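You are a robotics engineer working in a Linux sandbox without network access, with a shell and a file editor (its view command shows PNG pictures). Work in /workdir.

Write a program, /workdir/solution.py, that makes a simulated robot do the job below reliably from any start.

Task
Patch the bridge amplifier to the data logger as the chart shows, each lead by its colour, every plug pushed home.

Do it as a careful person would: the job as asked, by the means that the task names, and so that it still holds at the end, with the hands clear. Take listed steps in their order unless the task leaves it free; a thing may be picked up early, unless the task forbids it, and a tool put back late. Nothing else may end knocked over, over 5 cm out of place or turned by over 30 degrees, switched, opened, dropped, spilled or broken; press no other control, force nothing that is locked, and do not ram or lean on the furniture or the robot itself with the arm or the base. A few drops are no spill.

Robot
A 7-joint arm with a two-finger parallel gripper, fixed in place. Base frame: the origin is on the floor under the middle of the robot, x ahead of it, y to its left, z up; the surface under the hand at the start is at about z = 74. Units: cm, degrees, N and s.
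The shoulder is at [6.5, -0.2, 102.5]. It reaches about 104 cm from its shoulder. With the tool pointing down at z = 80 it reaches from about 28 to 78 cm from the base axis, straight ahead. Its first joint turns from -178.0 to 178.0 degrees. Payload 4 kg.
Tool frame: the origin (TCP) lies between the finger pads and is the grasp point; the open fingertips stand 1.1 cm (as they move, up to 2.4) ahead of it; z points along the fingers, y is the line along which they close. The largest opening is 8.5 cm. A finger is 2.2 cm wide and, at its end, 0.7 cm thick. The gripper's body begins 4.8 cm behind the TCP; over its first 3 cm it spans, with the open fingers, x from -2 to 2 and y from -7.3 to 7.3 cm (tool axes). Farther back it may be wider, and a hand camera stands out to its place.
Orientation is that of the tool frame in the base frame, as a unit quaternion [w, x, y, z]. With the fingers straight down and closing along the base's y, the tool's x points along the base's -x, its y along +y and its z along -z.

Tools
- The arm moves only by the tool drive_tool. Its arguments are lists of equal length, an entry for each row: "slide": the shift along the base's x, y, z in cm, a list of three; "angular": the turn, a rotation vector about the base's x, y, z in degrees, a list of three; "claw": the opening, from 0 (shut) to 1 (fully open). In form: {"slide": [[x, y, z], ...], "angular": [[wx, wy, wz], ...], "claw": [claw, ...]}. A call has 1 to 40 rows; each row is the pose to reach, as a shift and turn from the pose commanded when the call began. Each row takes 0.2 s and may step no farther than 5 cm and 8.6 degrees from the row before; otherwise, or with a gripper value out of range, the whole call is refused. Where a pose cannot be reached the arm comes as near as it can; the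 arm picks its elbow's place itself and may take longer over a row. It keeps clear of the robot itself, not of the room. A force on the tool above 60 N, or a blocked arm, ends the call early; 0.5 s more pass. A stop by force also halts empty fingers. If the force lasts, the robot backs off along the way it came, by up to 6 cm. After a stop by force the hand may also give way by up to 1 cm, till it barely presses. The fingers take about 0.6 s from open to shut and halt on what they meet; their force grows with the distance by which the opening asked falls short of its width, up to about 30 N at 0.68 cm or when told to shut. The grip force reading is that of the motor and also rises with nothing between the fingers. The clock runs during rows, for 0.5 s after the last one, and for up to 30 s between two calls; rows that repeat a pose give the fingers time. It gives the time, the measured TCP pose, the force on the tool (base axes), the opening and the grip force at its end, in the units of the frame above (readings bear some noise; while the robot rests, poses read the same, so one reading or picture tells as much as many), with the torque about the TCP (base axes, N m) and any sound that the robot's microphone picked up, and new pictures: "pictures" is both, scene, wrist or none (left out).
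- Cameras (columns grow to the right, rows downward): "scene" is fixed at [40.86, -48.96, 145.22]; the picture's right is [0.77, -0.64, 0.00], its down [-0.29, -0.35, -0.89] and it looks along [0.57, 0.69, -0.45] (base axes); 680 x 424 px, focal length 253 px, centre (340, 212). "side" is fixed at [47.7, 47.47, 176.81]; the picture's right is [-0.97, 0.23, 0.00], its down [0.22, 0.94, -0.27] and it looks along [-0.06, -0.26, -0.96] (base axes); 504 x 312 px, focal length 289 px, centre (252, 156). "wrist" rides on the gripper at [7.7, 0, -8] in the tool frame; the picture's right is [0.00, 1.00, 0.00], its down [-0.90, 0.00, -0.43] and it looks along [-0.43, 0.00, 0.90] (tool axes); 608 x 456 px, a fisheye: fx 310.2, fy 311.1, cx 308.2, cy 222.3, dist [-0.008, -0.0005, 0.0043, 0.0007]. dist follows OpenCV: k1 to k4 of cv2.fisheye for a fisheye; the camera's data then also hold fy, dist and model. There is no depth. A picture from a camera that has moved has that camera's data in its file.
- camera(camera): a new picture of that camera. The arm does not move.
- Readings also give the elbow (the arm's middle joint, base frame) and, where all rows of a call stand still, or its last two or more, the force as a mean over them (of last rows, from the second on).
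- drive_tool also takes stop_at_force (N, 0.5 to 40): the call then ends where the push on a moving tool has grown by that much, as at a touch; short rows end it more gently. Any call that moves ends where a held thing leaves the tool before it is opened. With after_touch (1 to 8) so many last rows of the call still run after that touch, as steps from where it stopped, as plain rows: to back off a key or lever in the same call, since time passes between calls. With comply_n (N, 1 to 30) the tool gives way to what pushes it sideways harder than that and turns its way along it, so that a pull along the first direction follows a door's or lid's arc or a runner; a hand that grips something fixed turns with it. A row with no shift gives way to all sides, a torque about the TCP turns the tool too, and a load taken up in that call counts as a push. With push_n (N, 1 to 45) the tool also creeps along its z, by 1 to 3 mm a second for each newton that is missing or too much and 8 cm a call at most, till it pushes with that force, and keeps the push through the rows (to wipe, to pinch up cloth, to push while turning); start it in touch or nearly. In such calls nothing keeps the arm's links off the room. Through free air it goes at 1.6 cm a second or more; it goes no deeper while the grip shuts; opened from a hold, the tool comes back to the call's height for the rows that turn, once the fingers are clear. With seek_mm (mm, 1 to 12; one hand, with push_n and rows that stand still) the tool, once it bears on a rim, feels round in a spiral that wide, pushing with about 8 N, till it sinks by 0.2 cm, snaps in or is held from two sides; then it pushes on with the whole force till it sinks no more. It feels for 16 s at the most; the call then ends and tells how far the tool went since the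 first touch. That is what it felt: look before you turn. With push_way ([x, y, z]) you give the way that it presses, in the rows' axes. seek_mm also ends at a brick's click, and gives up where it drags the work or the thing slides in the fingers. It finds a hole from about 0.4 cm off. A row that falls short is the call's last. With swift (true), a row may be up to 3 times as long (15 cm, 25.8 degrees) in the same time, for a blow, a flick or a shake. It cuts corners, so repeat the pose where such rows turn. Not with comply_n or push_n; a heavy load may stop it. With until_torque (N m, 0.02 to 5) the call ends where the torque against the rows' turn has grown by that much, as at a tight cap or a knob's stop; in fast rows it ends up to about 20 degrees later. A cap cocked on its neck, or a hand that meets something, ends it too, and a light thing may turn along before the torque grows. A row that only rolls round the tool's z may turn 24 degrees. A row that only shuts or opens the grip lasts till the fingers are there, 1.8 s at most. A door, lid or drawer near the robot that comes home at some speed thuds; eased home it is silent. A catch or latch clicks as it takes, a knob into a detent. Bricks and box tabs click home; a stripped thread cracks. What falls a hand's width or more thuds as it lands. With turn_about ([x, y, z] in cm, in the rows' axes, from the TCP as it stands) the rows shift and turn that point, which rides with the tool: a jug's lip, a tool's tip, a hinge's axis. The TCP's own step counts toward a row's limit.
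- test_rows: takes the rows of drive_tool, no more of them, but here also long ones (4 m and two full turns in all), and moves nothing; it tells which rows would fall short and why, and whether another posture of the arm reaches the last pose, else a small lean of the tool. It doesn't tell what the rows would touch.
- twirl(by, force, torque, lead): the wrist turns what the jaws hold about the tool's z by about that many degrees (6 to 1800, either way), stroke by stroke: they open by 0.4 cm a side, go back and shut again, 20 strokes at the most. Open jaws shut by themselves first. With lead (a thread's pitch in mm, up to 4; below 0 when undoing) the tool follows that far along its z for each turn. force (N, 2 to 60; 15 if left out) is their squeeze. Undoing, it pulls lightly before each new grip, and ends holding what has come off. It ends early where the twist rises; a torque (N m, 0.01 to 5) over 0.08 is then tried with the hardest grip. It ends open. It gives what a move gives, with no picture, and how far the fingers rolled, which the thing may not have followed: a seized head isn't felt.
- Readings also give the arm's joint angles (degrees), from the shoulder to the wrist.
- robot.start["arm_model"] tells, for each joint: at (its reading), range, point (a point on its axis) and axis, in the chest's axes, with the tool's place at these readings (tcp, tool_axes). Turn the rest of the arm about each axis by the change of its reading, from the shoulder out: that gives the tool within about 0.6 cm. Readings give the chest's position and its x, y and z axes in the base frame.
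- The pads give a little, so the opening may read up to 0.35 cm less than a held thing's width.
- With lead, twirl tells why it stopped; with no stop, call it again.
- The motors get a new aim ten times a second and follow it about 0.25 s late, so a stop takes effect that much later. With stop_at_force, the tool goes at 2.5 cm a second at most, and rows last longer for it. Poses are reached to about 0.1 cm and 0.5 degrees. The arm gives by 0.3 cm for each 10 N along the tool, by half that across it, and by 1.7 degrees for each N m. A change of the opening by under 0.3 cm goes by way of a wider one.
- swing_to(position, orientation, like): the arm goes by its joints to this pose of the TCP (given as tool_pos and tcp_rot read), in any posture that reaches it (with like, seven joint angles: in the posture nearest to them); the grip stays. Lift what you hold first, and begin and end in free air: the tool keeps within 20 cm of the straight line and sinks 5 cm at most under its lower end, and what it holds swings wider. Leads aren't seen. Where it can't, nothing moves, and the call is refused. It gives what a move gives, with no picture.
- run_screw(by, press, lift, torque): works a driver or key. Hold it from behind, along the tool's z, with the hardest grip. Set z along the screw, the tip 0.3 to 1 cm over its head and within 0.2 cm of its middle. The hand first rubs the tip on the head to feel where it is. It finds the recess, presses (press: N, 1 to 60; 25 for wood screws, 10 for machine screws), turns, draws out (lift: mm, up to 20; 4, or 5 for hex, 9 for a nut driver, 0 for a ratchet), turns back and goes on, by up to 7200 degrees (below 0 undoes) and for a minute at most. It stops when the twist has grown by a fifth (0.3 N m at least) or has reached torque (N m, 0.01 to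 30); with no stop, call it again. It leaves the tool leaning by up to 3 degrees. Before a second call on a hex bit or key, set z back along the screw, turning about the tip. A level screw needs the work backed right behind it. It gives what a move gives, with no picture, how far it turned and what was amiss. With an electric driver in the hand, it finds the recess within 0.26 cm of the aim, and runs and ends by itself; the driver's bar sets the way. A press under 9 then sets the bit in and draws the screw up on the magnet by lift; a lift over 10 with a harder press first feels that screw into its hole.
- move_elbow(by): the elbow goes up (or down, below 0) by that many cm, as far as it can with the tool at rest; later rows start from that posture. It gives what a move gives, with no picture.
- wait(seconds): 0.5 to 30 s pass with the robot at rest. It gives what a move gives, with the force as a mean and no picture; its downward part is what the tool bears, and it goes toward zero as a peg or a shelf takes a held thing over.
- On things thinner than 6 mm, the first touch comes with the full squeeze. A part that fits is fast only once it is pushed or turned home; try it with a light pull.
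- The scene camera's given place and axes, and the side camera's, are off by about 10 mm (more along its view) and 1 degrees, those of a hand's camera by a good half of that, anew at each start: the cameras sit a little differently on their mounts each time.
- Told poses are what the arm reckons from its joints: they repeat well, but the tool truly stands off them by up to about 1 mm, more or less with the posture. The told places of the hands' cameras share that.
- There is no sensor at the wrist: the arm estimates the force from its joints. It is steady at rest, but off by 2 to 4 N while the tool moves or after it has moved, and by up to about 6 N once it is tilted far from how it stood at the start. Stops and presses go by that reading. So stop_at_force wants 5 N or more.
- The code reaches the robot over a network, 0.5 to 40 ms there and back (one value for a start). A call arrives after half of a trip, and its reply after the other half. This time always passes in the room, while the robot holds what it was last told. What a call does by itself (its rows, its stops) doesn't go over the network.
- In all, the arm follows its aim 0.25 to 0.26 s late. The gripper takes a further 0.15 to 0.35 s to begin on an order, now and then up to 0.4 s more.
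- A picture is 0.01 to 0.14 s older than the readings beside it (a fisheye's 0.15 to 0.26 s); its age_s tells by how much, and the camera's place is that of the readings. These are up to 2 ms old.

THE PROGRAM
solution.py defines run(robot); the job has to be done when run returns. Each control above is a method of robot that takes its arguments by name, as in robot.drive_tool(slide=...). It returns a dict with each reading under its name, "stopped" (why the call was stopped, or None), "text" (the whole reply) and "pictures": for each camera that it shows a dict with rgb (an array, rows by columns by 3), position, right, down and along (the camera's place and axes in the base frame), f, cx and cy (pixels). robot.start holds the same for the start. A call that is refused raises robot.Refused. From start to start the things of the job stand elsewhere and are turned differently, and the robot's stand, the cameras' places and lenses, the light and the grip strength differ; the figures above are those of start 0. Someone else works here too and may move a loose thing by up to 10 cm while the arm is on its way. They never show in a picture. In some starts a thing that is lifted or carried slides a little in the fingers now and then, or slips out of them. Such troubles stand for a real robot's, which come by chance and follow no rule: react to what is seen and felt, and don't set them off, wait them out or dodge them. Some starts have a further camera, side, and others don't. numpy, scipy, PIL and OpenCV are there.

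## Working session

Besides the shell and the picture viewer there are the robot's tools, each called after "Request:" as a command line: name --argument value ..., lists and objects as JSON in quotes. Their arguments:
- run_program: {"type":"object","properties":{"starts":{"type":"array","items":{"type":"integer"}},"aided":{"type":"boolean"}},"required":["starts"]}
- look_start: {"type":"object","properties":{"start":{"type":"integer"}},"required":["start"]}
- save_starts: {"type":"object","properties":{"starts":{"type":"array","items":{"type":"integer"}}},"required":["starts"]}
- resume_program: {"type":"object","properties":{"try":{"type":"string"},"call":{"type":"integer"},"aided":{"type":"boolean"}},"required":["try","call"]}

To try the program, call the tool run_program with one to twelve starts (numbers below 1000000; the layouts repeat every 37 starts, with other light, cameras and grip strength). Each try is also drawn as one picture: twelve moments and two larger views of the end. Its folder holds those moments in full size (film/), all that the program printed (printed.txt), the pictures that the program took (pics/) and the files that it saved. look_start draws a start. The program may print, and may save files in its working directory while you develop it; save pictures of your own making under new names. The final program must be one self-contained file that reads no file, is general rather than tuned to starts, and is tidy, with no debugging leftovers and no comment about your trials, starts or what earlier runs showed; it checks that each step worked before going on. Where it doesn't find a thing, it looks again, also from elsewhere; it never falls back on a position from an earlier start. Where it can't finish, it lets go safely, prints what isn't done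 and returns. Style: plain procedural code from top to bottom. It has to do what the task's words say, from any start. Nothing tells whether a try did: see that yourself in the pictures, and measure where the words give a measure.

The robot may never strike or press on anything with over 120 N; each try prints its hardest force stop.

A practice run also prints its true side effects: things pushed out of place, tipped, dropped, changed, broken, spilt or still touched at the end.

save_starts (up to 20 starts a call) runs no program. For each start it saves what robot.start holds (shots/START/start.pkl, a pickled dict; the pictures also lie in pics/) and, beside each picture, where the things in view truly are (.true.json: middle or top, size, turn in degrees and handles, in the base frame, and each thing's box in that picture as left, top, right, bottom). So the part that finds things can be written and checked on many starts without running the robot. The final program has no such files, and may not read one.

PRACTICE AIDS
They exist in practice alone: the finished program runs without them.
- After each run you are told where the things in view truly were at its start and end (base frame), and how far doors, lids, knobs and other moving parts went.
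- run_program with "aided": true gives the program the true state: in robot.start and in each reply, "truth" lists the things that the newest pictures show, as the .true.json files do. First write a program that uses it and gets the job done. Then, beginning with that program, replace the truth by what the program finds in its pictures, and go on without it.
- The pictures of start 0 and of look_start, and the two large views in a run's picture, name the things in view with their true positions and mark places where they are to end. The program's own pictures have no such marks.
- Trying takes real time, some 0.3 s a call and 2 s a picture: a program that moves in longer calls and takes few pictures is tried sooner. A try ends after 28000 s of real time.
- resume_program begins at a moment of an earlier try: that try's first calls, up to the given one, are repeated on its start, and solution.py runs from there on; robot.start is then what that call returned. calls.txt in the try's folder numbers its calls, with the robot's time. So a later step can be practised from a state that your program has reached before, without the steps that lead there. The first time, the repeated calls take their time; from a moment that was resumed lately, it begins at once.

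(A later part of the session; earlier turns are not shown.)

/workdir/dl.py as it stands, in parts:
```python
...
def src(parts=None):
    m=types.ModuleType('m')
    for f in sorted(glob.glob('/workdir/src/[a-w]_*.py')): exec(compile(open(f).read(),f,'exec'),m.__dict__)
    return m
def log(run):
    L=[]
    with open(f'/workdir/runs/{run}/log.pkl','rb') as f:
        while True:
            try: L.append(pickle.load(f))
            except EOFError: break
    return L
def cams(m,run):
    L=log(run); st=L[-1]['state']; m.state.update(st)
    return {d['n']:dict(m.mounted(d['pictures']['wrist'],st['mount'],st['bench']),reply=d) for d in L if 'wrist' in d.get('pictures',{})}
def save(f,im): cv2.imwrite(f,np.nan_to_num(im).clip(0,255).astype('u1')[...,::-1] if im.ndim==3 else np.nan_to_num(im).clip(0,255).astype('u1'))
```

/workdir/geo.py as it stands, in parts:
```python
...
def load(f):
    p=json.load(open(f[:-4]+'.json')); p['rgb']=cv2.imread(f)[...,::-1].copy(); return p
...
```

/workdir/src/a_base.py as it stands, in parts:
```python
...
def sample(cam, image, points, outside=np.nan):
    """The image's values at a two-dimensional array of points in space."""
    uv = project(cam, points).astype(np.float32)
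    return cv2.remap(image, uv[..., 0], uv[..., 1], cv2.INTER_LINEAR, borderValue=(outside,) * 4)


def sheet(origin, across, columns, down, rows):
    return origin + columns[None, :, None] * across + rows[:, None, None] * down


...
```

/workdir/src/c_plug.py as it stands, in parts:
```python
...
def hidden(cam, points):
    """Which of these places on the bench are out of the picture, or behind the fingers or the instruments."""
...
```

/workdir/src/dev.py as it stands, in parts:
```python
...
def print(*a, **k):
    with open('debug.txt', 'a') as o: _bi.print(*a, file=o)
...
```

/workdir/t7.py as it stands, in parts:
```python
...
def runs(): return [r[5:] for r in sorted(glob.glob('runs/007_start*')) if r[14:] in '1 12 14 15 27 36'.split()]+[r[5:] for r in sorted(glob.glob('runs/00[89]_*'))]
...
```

```bash
cd /workdir && cat src/x_exp.py src/dev.py dl.py t7.py t13.py ov.py
```

```text
LEAN = 10.0
OPEN = 0.33
CHART = {"red": (0, 2), "green": (1, 0), "blue": (2, 4), "yellow": (3, 1), "white": (4, 6), "orange": (5, 3), "black": (6, 5)}


def survey(robot, colours=COLOURS):
    cams = [look(robot, leg([-4, y, 22], hand(0, -5), OPEN)) for y in (-20, 0, 20)]
    if "white" not in state:
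        w = np.nanmedian(sample(cams[1], cams[1]["rgb"].astype(np.float32), sheet(0 * Z, X, np.arange(-22, -2, .5), Y, np.arange(-25, 25, .5))).reshape(-1, 3), 0)
        state["white"] = (w / w.mean()).astype(np.float32)
    found = {}
    for colour in colours:
        keep = []
        for score, pose in sorted((p for cam in cams for p in spot_plugs(cam, colour)), key=lambda p: -p[0]):
            if all(np.hypot(*(pose - o)[:2]) > 1.3 for _, o in keep):
                keep.append((score, pose))
        found[colour] = keep
        print(colour, [(round(s, 2), p.round(1).tolist()) for s, p in keep])
    return found


def pick(robot, colour, pose):
    side = heading(pose[3] + 90) * np.sign(-pose[1] * np.cos(np.radians(pose[3])) + 1e-3)
    turn = hand(pose[3], LEAN)
    first = look(robot, leg(state["place"] * [1, 1, 0] + 15 * Z), leg(pose[:3] * [1, 1, 0] + 14 * Z + 9 * side, turn, OPEN))
    seen = [p for p in spot_plugs(first, colour) if np.hypot(*(p[1] - pose)[:2]) < 12]
    if not seen:
        return None
    score, pose = min(seen, key=lambda p: np.hypot(*(p[1] - pose)[:2]))
    turn = hand(pose[3], LEAN)
    second = look(robot, leg(pose[:3] * [1, 1, 0] + 14 * Z, turn), leg(pose[:3] * [1, 1, 0] + 9.5 * Z))
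    pose, score2 = fit_plug([first, second], colour, pose, [0, 1, 2, 3, 4])
    print('plug', colour, pose.round(2), round(score, 2), round(score2, 2))
    turn = hand(pose[3], LEAN)
    place = pose[:3] - 0.2 * heading(pose[3]) - 1.85 * turn.apply(Z)
    place[2] = 2.62
    drive(robot, leg(place + 2.2 * Z, turn))
    r = drive(robot, leg(place, step=0.6, stay=1), stop_at_force=10)
    r = drive(robot, leg(claw=0.0, stay=3))
    p, t = tool_pose(r)
    tip = t.inv().apply(pose[:3] + TIP * heading(*pose[3:]) - p) * [1, 0, 1]
    print('held', r['grip_width'], tip.round(2))
    if not 1.1 < r['grip_width'] < 1.6:
        drive(robot, leg(claw=OPEN, stay=2))
        return None
    return tip, pose[4]


def insert(robot, socket, tip, rise):
    turn = hand(0, LEAN - rise)
    at = SOCKETS[socket] - turn.apply(tip)
    high = max(at[2] + 2.5, 10)
    drive(robot, leg(state["place"] * [1, 1, 0] + high * Z, step=2))
    drive(robot, leg((at - 4.5 * X) * [1, 1, 0] + high * Z, turn, step=2.5), leg(at - 4.5 * X, step=2))
    cam = look(robot, leg(at - 0.8 * X, step=1.5))
    for dz in (0.05, 0.3, -0.2, 0.55, -0.45):
        drive(robot, leg(at - 0.4 * X + dz * Z, turn))
        r = drive(robot, leg(at + 2.0 * X + dz * Z, step=0.3), stop_at_force=17)
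        depth = (tool_pose(r)[0] - at)[0]
        print('push', socket, dz, 'depth %.2f' % depth, 'snap' in r['text'])
        if 'snap' in r['text']:
            break
    ok = 'snap' in r['text']
    if not ok:
        drive(robot, leg(at - 5 * X))
    look(robot, leg(claw=0.27, stay=3))
    drive(robot, leg(state["place"] + 2.5 * Z, step=1), leg(state["place"] * [1, 1, 0] + 16 * Z - 2 * X))
    return ok


def run(robot):
    state.update(bench=np.zeros(4), mount=np.zeros(6), claw=1.0, reply=robot.start)
    state["place"], state["turn"] = tool_pose(robot.start)
    cam = find_panels(robot)
    print(state['bench'].round(2), state['mount'].round(2))
    found = survey(robot)
    order = ["yellow", "orange", "green", "red", "black", "blue", "white"]
    if robot.start["tool_pos"][0] > 25: jobs = [(c, r) for c in order for r in (0, 1)]
    else: jobs = [(c, r) for r in (0, 1) for c in order]
    for colour, row in jobs:
        socket = (list(ROWS)[row], CHART[colour][row])
        for attempt in range(2):
            if attempt or not found[colour]:
                found.update(survey(robot, [colour]))
            if not found[colour]:
                continue
            held = pick(robot, colour, found[colour].pop(0)[1])
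            if held and insert(robot, socket, *held):
                break
        look(robot, leg([-6, 0, 22], hand(0, 5), 1.0))
    look(robot, leg([-12, 0, 16], hand(0, 30), 1.0))


import pickle as _pk, time as _tm
import builtins as _bi
def print(*a, **k):
    with open('debug.txt', 'a') as o: _bi.print(*a, file=o)
def _short(r):
    p, t = tool_pose(r); F = bench_axes(state['bench']).inv().apply(r.get('mean force', r['wrist_force']))
    e = (t * Rotation.from_euler('y', 180, degrees=True).inv()).as_euler('ZYX', degrees=True)
    extra = [s[:60] for s in r['text'].split('\n') if s.split(':')[0] not in ('time_s','tool_pos','tcp_rot','wrist_force','wrist_torque','grip_width','finger_force','joint angles','elbow','chest position','chest axes','mean force',"joints allow a turn about the tool's z of")]
    return 't %.1f pos %.2f %.2f %.2f ang %.1f %.1f %.1f F %.1f %.1f %.1f w %.2f g %.0f q %s %s' % (r['time_s'], *p, e[0], -e[1], e[2], *F, r['grip_width'], r['finger_force'], ' '.join('%.0f' % q for q in r['joint angles']), extra or '')
class _Spy:
    def __init__(s, robot): s.r = robot; s.start = robot.start; s.Refused = robot.Refused; s.n = 0
    def __getattr__(s, name):
        f = getattr(s.r, name)
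        def g(**kw):
            t = _tm.time(); r = f(**kw); s.n += 1
            if 'tool_pos' in r:
                print('  #%d %s %s%.1fs' % (s.n, name[:5], 'P ' if r.get('pictures') else '', _tm.time() - t), _short(r), flush=True)
                d = {k: v for k, v in r.items()}
                d['n'] = s.n; d['state'] = {k: v for k, v in state.items() if k != 'reply'}; d['kw'] = kw
                with open('log.pkl', 'ab') as o: _pk.dump(d, o)
            return r
        return g
_run = run
def run(robot):
    try: _run(_Spy(robot))
    finally: _pk.dump({k: v for k, v in state.items() if k != 'reply'}, open('state.pkl', 'wb'))
import sys,pickle,glob,numpy as np,cv2,importlib.util,types
np.set_printoptions(suppress=True,precision=2,linewidth=160)
def src(parts=None):
    m=types.ModuleType('m')
    for f in sorted(glob.glob('/workdir/src/[a-w]_*.py')): exec(compile(open(f).read(),f,'exec'),m.__dict__)
    return m
def log(run):
    L=[]
    with open(f'/workdir/runs/{run}/log.pkl','rb') as f:
        while True:
            try: L.append(pickle.load(f))
            except EOFError: break
    return L
def cams(m,run):
    L=log(run); st=L[-1]['state']; m.state.update(st)
    return {d['n']:dict(m.mounted(d['pictures']['wrist'],st['mount'],st['bench']),reply=d) for d in L if 'wrist' in d.get('pictures',{})}
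def save(f,im): cv2.imwrite(f,np.nan_to_num(im).clip(0,255).astype('u1')[...,::-1] if im.ndim==3 else np.nan_to_num(im).clip(0,255).astype('u1'))
from dl import *
m=src()
def runs(): return [r[5:] for r in sorted(glob.glob('runs/007_start*')) if r[14:] in '1 12 14 15 27 36'.split()]+[r[5:] for r in sorted(glob.glob('runs/00[89]_*'))]
if __name__=='__main__':
  out=[]
  for r in runs():
    C=cams(m,r); c=list(C.values())[-2]
    cell=.1
    im=m.sample(c,c['rgb'].astype('f4'),m.sheet(.7*m.Z,m.X,np.arange(-26,-2,cell),m.Y,np.arange(-31,32,cell)))
    mat=np.nanmedian(im.reshape(-1,3),0)
    l=np.nan_to_num(np.log(im+8)-np.log(mat+8))
    a,b=l[...,0]-l[...,1],(l[...,0]+l[...,1])/2-l[...,2]; lum=l.mean(2)
    mask=((np.hypot(a,b)>.3)|(lum<-.6)).astype('u1')
    mask=cv2.erode(mask,cv2.getStructuringElement(2,(11,11)))
    n,lab,st,ce=cv2.connectedComponentsWithStats(mask)
    print(r,mat.round(),' '.join('%.0f/%.1f/%.1f'%(np.degrees(np.arctan2(np.median(b[lab==k]),np.median(a[lab==k]))),np.median(np.hypot(a,b)[lab==k]),np.median(lum[lab==k])) for k in range(1,n) if 25<st[k,4]<400))
from dl import *
import re
m=src()
def tr(d,name):
    st=d['state']; out=[]
    for t in d.get('truth',[]):
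        if t['name']==name: out.append(np.r_[m.bench_axes(st['bench']).inv().apply(np.array(t['centre'])-st['bench'][:3]),m.wrap(t.get('yaw',0)-90-st['bench'][3]),t['tilt']])
    return out
if __name__=='__main__':
  for r in ('010_start0','010_start12'):
    L={d['n']:d for d in log(r)}; n=0
    for s in open(f'runs/{r}/debug.txt'):
        if s.startswith('  #'): n=int(s.split()[0][1:])
        if s.startswith('plug'):
            col=s.split()[1]; p=np.array(re.search(r'\[(.*)\]',s).group(1).split(),float)
            T=tr(L[n],col+' plug')
            if T: print(n,col,p,min(T,key=lambda t:np.hypot(*(t-p)[:2])))
  d=L[19]; print(d['truth'][:3])
from dl import *
m=src(); r=sys.argv[1]; L=[d for d in log(r) if 'wrist' in d.get('pictures',{})]
if sys.argv[2]=='ov': sel=[d for d in L if d['grip_width']>8][1:]; sel=sel[:int(sys.argv[3])] if len(sys.argv)>3 else sel
else: sel=[d for d in L if str(d['n']) in sys.argv[2].split(',')]
out=[]
for d in sel:
    im=d['pictures']['wrist']['rgb'][::-1,::-1].copy(); g=110/np.median(im[250:]); im=(im*g).clip(0,255).astype('u1')[60:,40:-40].copy()
    cv2.putText(im,str(d['n']),(4,18),0,.6,(255,255,0)); out.append(im)
n=min(3,len(out))
while len(out)%n: out.append(out[0]*0)
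save('v/a.png',np.vstack([np.hstack(out[i:i+n]) for i in range(0,len(out),n)]))
```

View /workdir/start0/pics/000_scene.png

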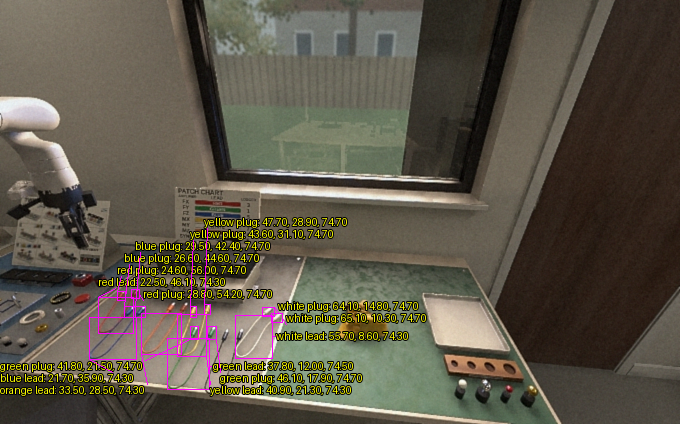

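```bash
cd /workdir && ls runs/010_start0 runs/010_start12 && python ov.py 010_start0 ov 9 && head -c 2500 shots/0/pics/000_wrist.true.json; ls shots
```

```text
runs/010_start0:
calls.txt
debug.txt
film
film.png
log.pkl
pics
printed.txt
solution.py
state.pkl

runs/010_start12:
calls.txt
debug.txt
film
film.png
log.pkl
pics
printed.txt
solution.py
state.pkl
{"time_s": 0.0, "things": [{"name": "red lead", "centre": [22.5, 46.1, 74.3], "corners": [[18.5, 41.3, 74.2], [21.6, 39.9, 74.2], [27.8, 52.2, 74.7], [23.7, 54.0, 74.7]], "top_z": 74.7, "box": [315, 94, 418, 166]}, {"name": "red plug", "centre": [24.6, 56.0, 74.7], "size": [1.4, 1.4, 4.8], "yaw": 156.0, "tilt": 90, "foot_top_z": [74.0, 75.4], "box": [415, 134, 443, 153]}, {"name": "red plug", "centre": [28.8, 54.2, 74.7], "size": [1.4, 1.4, 4.8], "yaw": 154.0, "tilt": 90, "foot_top_z": [74.0, 75.4], "box": [401, 162, 428, 180]}, {"name": "green lead", "centre": [37.8, 12.0, 74.5], "corners": [[32.6, 8.4, 74.5], [35.2, 6.2, 74.2], [44.7, 16.3, 74.7], [40.6, 19.7, 74.7]], "top_z": 74.8, "box": [118, 197, 194, 266]}, {"name": "green plug", "centre": [41.8, 21.5, 74.7], "size": [1.4, 1.4, 4.8], "yaw": 146.0, "tilt": 90, "foot_top_z": [73.9, 75.5], "box": [192, 243, 218, 260]}, {"name": "green plug", "centre": [46.1, 17.9, 74.7], "size": [1.4, 1.4, 4.8], "yaw": 140.0, "tilt": 90, "foot_top_z": [73.9, 75.5], "box": [179, 264, 202, 280]}, {"name": "blue lead", "centre": [21.7, 35.9, 74.3], "corners": [[16.4, 32.2, 74.2], [19.2, 30.1, 74.2], [28.1, 40.7, 74.7], [25.1, 43.0, 74.7]], "top_z": 74.7, "box": [241, 81, 341, 167]}, {"name": "blue plug", "centre": [26.6, 44.6, 74.7], "size": [1.4, 1.4, 4.8], "yaw": 139.0, "tilt": 90, "foot_top_z": [74.0, 75.4], "box": [338, 142, 364, 167]}, {"name": "blue plug", "centre": [29.5, 42.4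, 74.7], "size": [1.4, 1.4, 4.8], "yaw": 142.0, "tilt": 90, "foot_top_z": [74.0, 75.4], "box": [322, 163, 348, 185]}, {"name": "yellow lead", "centre": [40.9, 21.3, 74.3], "corners": [[36.5, 16.8, 74.2], [39.5, 15.1, 74.2], [46.7, 27.0, 74.7], [42.6, 29.2, 74.7]], "top_z": 74.7, "box": [166, 220, 251, 277]}, {"name": "yellow plug", "centre": [43.6, 31.1, 74.7], "size": [1.4, 1.4, 4.8], "yaw": 151.0, "tilt": 90, "foot_top_z": [74.0, 75.4], "box": [250, 254, 277, 269]}, {"name": "yellow plug", "centre": [47.7, 28.9, 74.7], "size": [1.4, 1.4, 4.8], "yaw": 152.0, "tilt": 90, "foot_top_z": [74.0, 75.4], "box": [239, 275, 265, 289]}, {"name": "white lead", "centre": [55.7, 8.6, 74.3], "corners": [[51.2, 3.9, 74.2], [63.0, 9.8, 74.7], [62.0, 14.3, 74.7], [49.8, 7.0, 74.2]], "top_z": 74.7, "box": [132, 283, 167, 318]}, {"name": "white plug", "centre": [64.1, 14.8, 74.7], "size": [1.4, 1.4, 4.8], "yaw": 103.0, "tilt": 90, "foot_top_z": [74.0, 75.4]}, {"name": "white plug", "centre": [65.1, 10.3, 74.7], "size": [1.4, 1.4, 4.8], "yaw": 103.0, "tilt": 90,0
1
10
11
12
13
14
15
16
17
18
19
2
20
21
22
23
24
25
26
27
28
29
3
30
31
32
33
34
35
36
4
5
6
7
8
9
```

View /workdir/v/a.png

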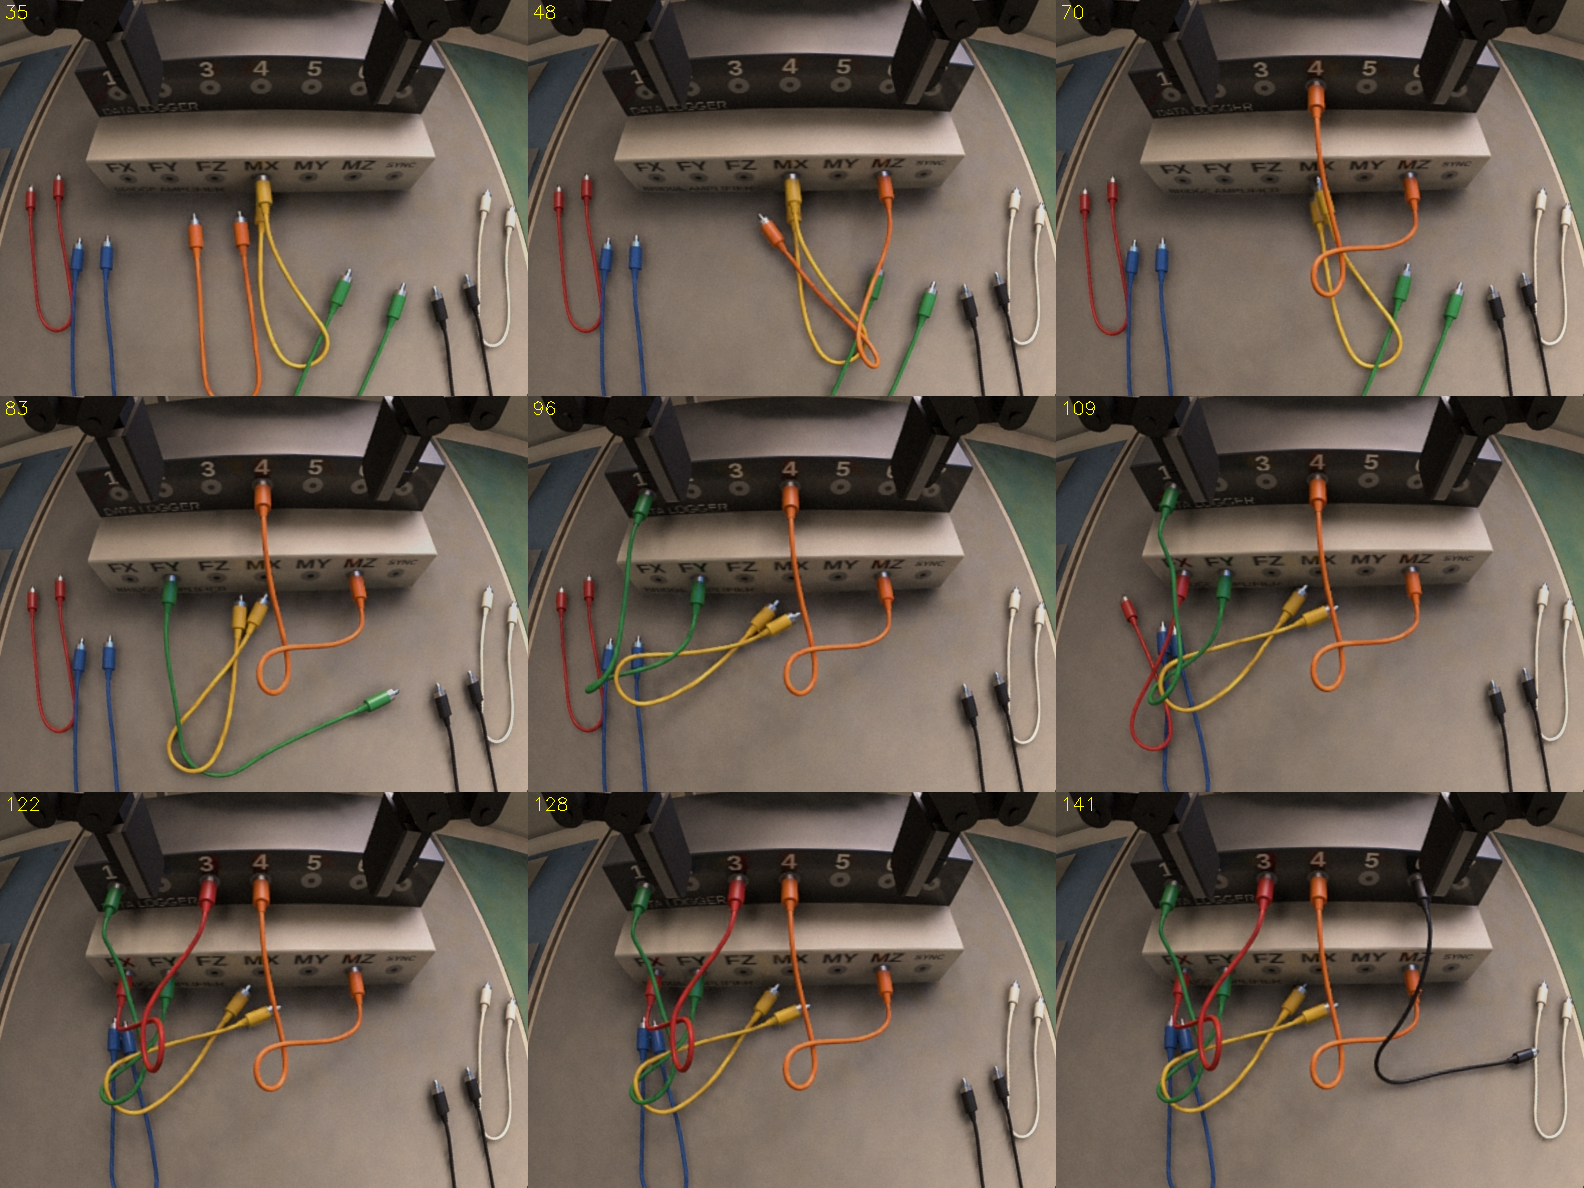

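```bash
cd /workdir && cat > t16.py <<'E'
from dl import *
import json
m=src()
# layouts in bench frame from the saved starts
for s in range(37):
    T={}
    for f in glob.glob(f'shots/{s}/pics/*.true.json'):
        for t in json.load(open(f))['things']:
            T[(t['name'],tuple(t['centre']))]=t
    if s==0: print(sorted(set(k[0] for k in T))); print([ (k,t.get('size'),t.get('yaw')) for k,t in T.items() if 'plug' not in k[0] and 'lead' not in k[0]])
E
python t16.py; cat runs/010_start0/printed.txt | tail -30
```

```text
['blue lead', 'blue plug', 'green lead', 'green plug', 'orange lead', 'red lead', 'red plug', 'white lead', 'white plug', 'yellow lead', 'yellow plug']
[]
```

```bash
cd /workdir && cat > t16.py <<'E'
from t7 import *
out=[]
seen=set()
for r in runs():
    s=r.split('start')[1]
    if s in seen: continue
    seen.add(s)
    C=cams(m,r); L=list(C.values())[-3:]
    cell=.15
    P=m.sheet(.7*m.Z,-m.X,np.arange(-8,32,cell),-m.Y,np.arange(-38,38,cell)).transpose(1,0,2).copy()
    best=np.full(P.shape[:2],1e9); im=np.zeros(P.shape,'f4')
    for c in L:
        d=np.linalg.norm(P-c['place'],axis=2)+1e3*m.hidden(c,P)
        v=m.sample(c,c['rgb'].astype('f4'),P,0.0); v*=110/np.median(c['rgb'][:200])
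        im[d<best]=v[d<best]; best=np.minimum(best,d)
    im=im.clip(0,255).astype('u1').copy(); cv2.putText(im,s,(4,18),0,.6,(255,255,0))
    for x in (0,-10,-20,-30): cv2.line(im,(0,int((8-x)/cell)),(8,int((8-x)/cell)),(255,255,0))
    out.append(im)
print(len(out))
out=out[:15]
save('v/a.png',np.vstack([np.hstack(out[i:i+3]) for i in range(0,15,3)]))
E
python t16.py
```

```text
17
```

View /workdir/v/a.png

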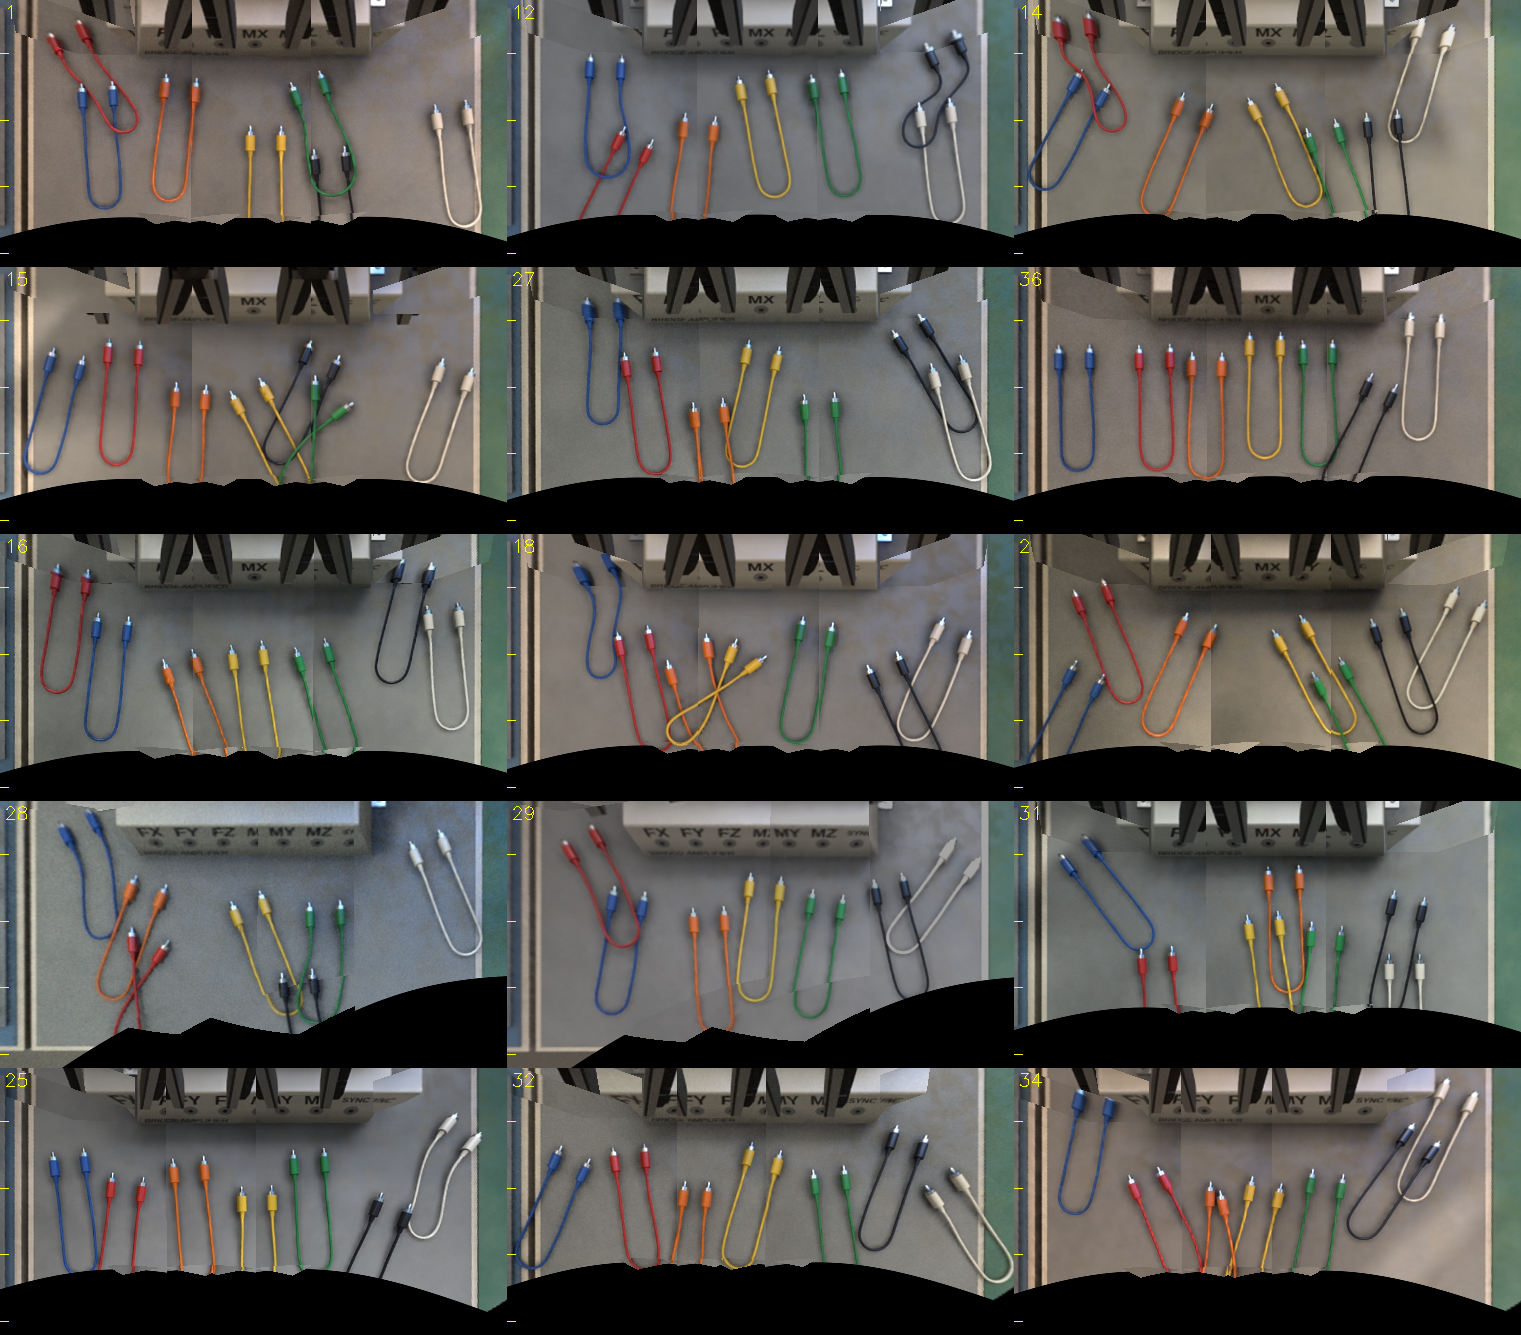

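```bash
cd /workdir && cat > t17.py <<'E'
from t7 import *
out=[]
R=runs()
for r in R[::4][:6]:
    C=cams(m,r); print(r,list(C)[:4])
    c=[c for c in C.values() if abs(c['place'][2]-27.5)<3 and c['axes'][2][0]>.7]
    if not c: continue
    c=c[0]; print(c['place'],c['axes'][2])
    im=c['rgb'][::-1,::-1].astype('f4'); out.append(im*110/np.median(im))
while len(out)%3: out.append(out[0]*0)
save('v/a.png',np.vstack([np.hstack(out[i:i+3]) for i in range(0,len(out),3)]))
E
python t17.py; grep -n "ang" runs/010_start0/debug.txt | sed -n '1,14p' | cut -c1-150
```

```text
007_start1 [3, 4, 5, 6]
[-17.57  -0.72  27.65] [ 0.92  0.   -0.39]
007_start27 [3, 4, 5, 6]
[-17.24  -0.17  27.5 ] [ 0.92  0.   -0.39]
008_start2 [4, 5, 6, 7]
[-17.74  -0.29  27.28] [ 0.93  0.   -0.37]
009_start18 [3, 4, 5, 6]
[-17.1   -0.17  27.74] [ 0.92  0.01 -0.4 ]
009_start32 [3, 4, 5, 6]
[-18.32   1.19  27.77] [ 0.92 -0.04 -0.38]
1:  #1 swing 5.0s t 6.4 pos 37.45 40.47 107.67 ang -178.7 -43.9 -37.7 F -0.5 1.6 -0.7 w 8.53 g 0 q 7 4 -49 125 -68 -8 34 
2:  #2 swing 4.3s t 11.2 pos 31.53 26.83 108.70 ang 45.2 23.7 2.2 F 0.3 -1.2 -1.7 w 8.53 g 0 q -37 32 -118 110 -138 -67 -44 
3:  #3 drive P 3.5s t 12.9 pos 31.53 26.84 108.71 ang 45.2 23.7 2.2 F 0.4 -0.7 -1.4 w 2.99 g 0 q -37 32 -118 110 -138 -67 -44 
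4:  #4 drive P 4.6s t 15.5 pos -6.96 0.01 27.00 ang -0.1 42.0 0.0 F 0.4 -0.5 -1.9 w 2.99 g 0 q -25 26 -84 123 -101 -28 -68 
5:  #5 drive P 4.1s t 18.7 pos -4.01 6.06 17.91 ang -40.0 15.0 -0.2 F 1.2 -1.1 -1.2 w 2.99 g 0 q 20 42 -60 95 -124 -66 -92 
6:  #6 drive P 4.0s t 21.2 pos -3.94 -0.03 19.99 ang -0.2 20.2 20.2 F -0.2 -0.0 -1.3 w 2.99 g 0 q -18 59 -88 102 -126 -55 -32 
7:  #7 drive P 3.1s t 23.6 pos -3.95 -6.03 17.96 ang 40.0 15.1 0.0 F 0.7 -0.9 -0.8 w 2.99 g 0 q -13 62 -89 93 -119 -73 6 
8:  #8 drive P 3.3s t 26.0 pos -3.99 0.04 14.03 ang 0.0 5.0 -0.1 F -0.2 -1.4 -2.9 w 2.99 g 0 q 4 55 -72 93 -122 -70 -43 
11:  #9 drive P 3.9s t 29.1 pos -3.99 -19.99 22.03 ang 0.0 -4.8 0.1 F 0.4 -1.5 -0.1 w 2.79 g 0 q -5 58 -73 63 -127 -96 -8 
12:  #10 drive P 3.2s t 31.1 pos -3.97 0.06 22.02 ang -0.1 -4.7 -0.0 F -1.4 -1.9 -1.3 w 2.79 g 0 q 10 54 -74 74 -132 -91 -33 
13:  #11 drive P 3.7s t 33.0 pos -4.00 20.03 21.96 ang -0.1 -5.0 -0.1 F -1.3 -1.6 -1.9 w 2.79 g 0 q 35 55 -70 67 -134 -92 -50 
15:orange [(np.float64(0.94), [-5.3, 6.8, 0.7, 5.8, 0.0]), (np.float64(0.93), [-4.8, 2.2, 0.7, 6.3, 0.0])]
21:  #12 drive P 8.2s t 45.4 pos -7.08 2.30 13.98 ang 16.1 10.1 0.0 F 0.7 -1.1 -2.2 w 2.79 g 0 q -1 54 -78 104 -118 -63 -35 
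22:  #13 drive P 3.4s t 47.9 pos -4.55 -6.24 9.50 ang 17.2 10.1 0.1 F 1.4 -1.9 -1.6 w 2.79 g 0 q -8 61 -74 100 -114 -62 -23 
```

View /workdir/v/a.png

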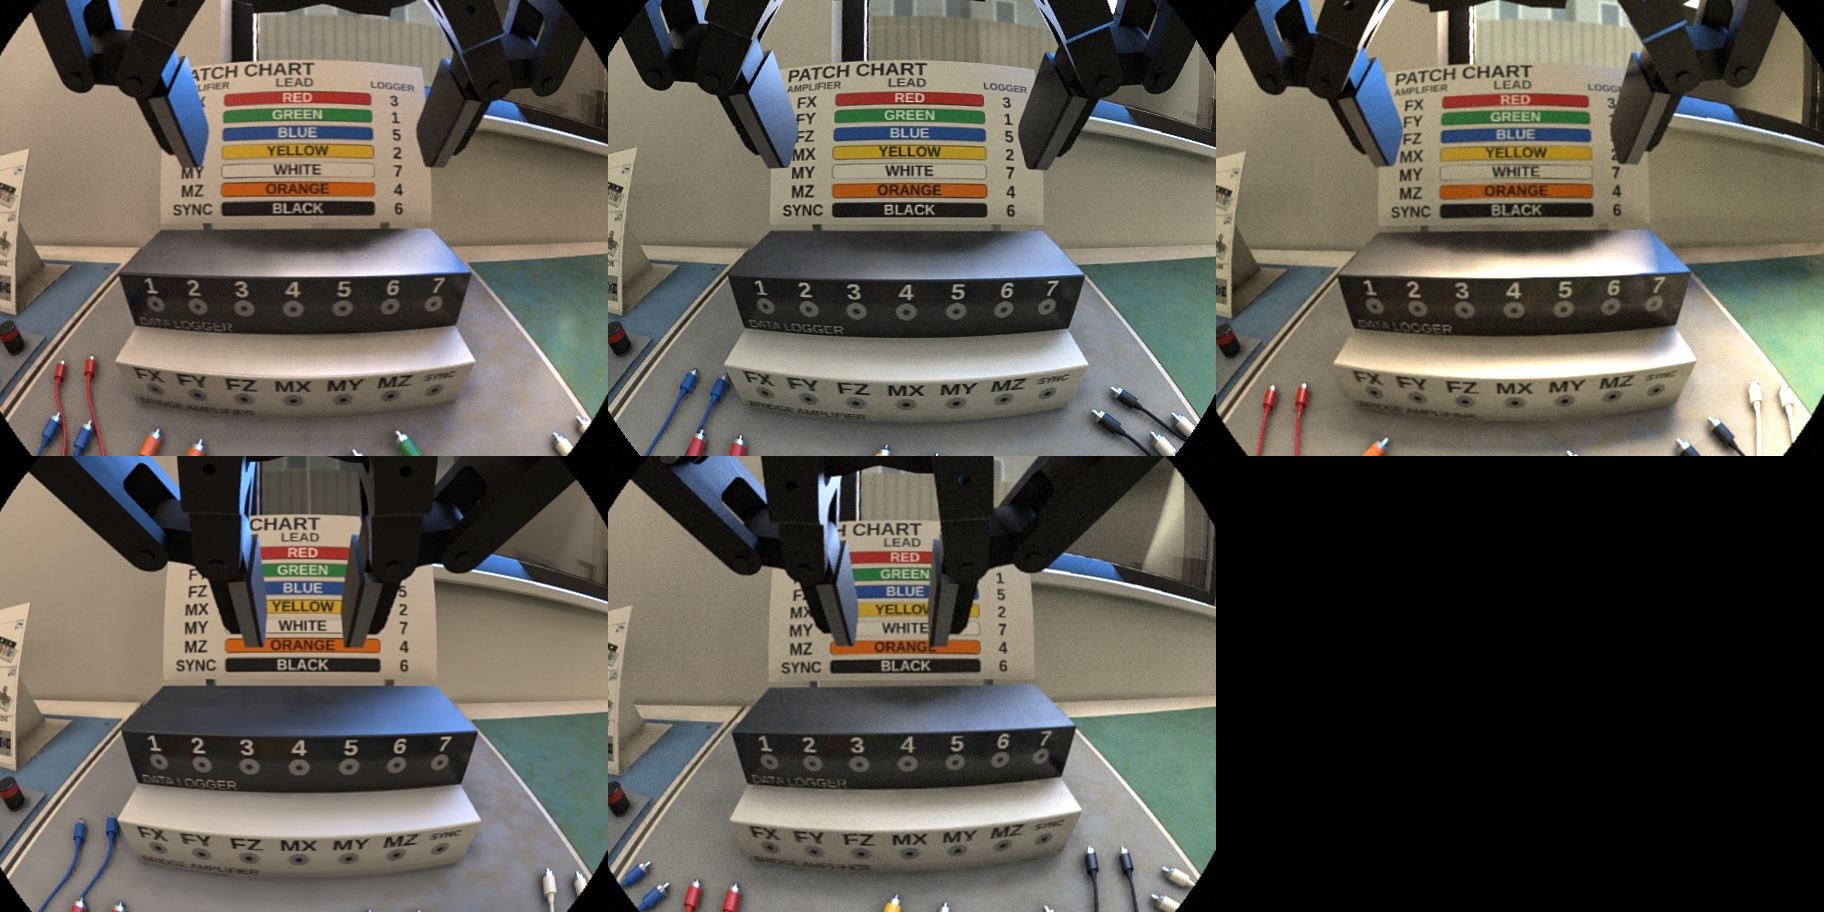

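```bash
cd /workdir && python - <<'E'
from dl import *
L=log('010_start0')
print([k for k in L[20] if k not in('state','kw')])
seen=set()
for r in ('010_start0','010_start12'):
  for d in log(r):
    for s in d['text'].split('\n'):
        if s.split(':')[0] not in ('time_s','tool_pos','tcp_rot','wrist_force','wrist_torque','grip_width','finger_force','joint angles','elbow','chest position','chest axes','mean force',"joints allow a turn about the tool's z of"):
            k=''.join(c for c in s if not c.isdigit())[:70]
            if k not in seen: seen.add(k); print(s[:260],'|',d['stopped'], '|', d.get('sound'))
print([s for s in L[20]['text'].split('\n') if 'allow' in s])
for s in (0,5,17,30):
    st=pickle.load(open(f'shots/{s}/start.pkl','rb')); am=st['arm_model']
    print(st['chest position'],np.round(am['point'][1],1),np.round(am['point'][0],1),am['range'][6],am['range'][5])
E
grep -h "push" runs/010_start0/debug.txt | head -30 | tr '\n' ';' | cut -c1-900
```

```text
['stopped', 'text', 'time_s', 'tool_pos', 'tcp_rot', 'wrist_force', 'wrist_torque', 'grip_width', 'finger_force', 'joint angles', 'elbow', "joints allow a turn about the tool's z of", 'chest position', 'chest axes', 'heard', 'stopped in row 8', 'truth', 'pictures', 'n']
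heard: snap | stopped in row 8: the force on the tool changed by as much as was asked; the commanded pose now lies on the row's line, as far along as the tool got | None
stopped in row 8: the force on the tool changed by as much as was asked; the commanded pose now lies on the row's line, as far along as the tool got | stopped in row 8: the force on the tool changed by as much as was asked; the commanded pose now lies on the row's line, as far along as the tool got | None
heard: pop | None | None
heard: pop, pop | None | None
stopped in row 4: the held thing left the tool; the commanded pose is now the measured one | stopped in row 4: the held thing left the tool; the commanded pose is now the measured one | None
out of reach, approached as far as the arm can: row 3 (row 3: joint 6, 7 at its end (1 is at the shoulder); short by 0.9 cm and 9.0 degrees) | None | None
out of reach, approached as far as the arm can: row 3 (row 3: joint 7 at its end (1 is at the shoulder); short by 0.0 cm and 7.0 degrees) | None | None
stops so far: 1, the hardest at 65 N | stopped in row 2: the force on the tool passed its limit at 65 N (the readings are from after the stop); the commanded pose is now the measured one | None
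stopped in row 2: the force on the tool passed its limit at 65 N (the readings are from after the stop); the commanded pose is now the measured one | stopped in row 2: the force on the tool passed its limit at 65 N (the readings are from after the stop); the commanded pose is now the measured one | None
["joints allow a turn about the tool's z of: [170.0, -230.0]"]
[-0.01, -0.01, 102.47] [ 6.5 -0.2  0. ] [  6.    0.  -12.8] [-175.0, 175.0] [-117.0, 117.0]
[-0.01, -0.01, 102.48] [ 6.1 -0.5  0. ] [  6.    0.  -12.8] [-175.0, 175.0] [-117.0, 117.0]
[0.0, -0.01, 102.5] [ 6.5 -0.2  0. ] [  6.    0.  -12.8] [-175.0, 175.0] [-117.0, 117.0]
[0.0, -0.01, 102.48] [ 6.5 -0.2  0. ] [  6.    0.  -12.8] [-175.0, 175.0] [-117.0, 117.0]
push ('amplifier', 3) 0.05 depth 1.17 True;push ('amplifier', 5) 0.05 depth 1.04 True;push ('logger', 3) 0.05 depth 1.15 True;push ('amplifier', 1) 0.05 depth 1.04 True;push ('logger', 0) 0.05 depth 0.91 True;push ('amplifier', 0) 0.05 depth 1.04 True;push ('logger', 2) 0.05 depth 1.14 True;push ('logger', 5) 0.05 depth 0.94 True;push ('amplifier', 2) 0.05 depth 1.15 True;push ('logger', 4) 0.05 depth -0.63 False;push ('logger', 4) 0.3 depth -0.54 False;push ('logger', 4) -0.2 depth 0.35 True;push ('amplifier', 4) 0.05 depth 0.82 False;push ('amplifier', 4) 0.3 depth 0.85 False;push ('amplifier', 4) -0.2 depth 0.27 False;push ('amplifier', 4) 0.55 depth 0.26 False;push ('amplifier', 4) -0.45 depth 0.29 False;push ('amplifier', 4) 0.05 depth 1.11 True;
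```

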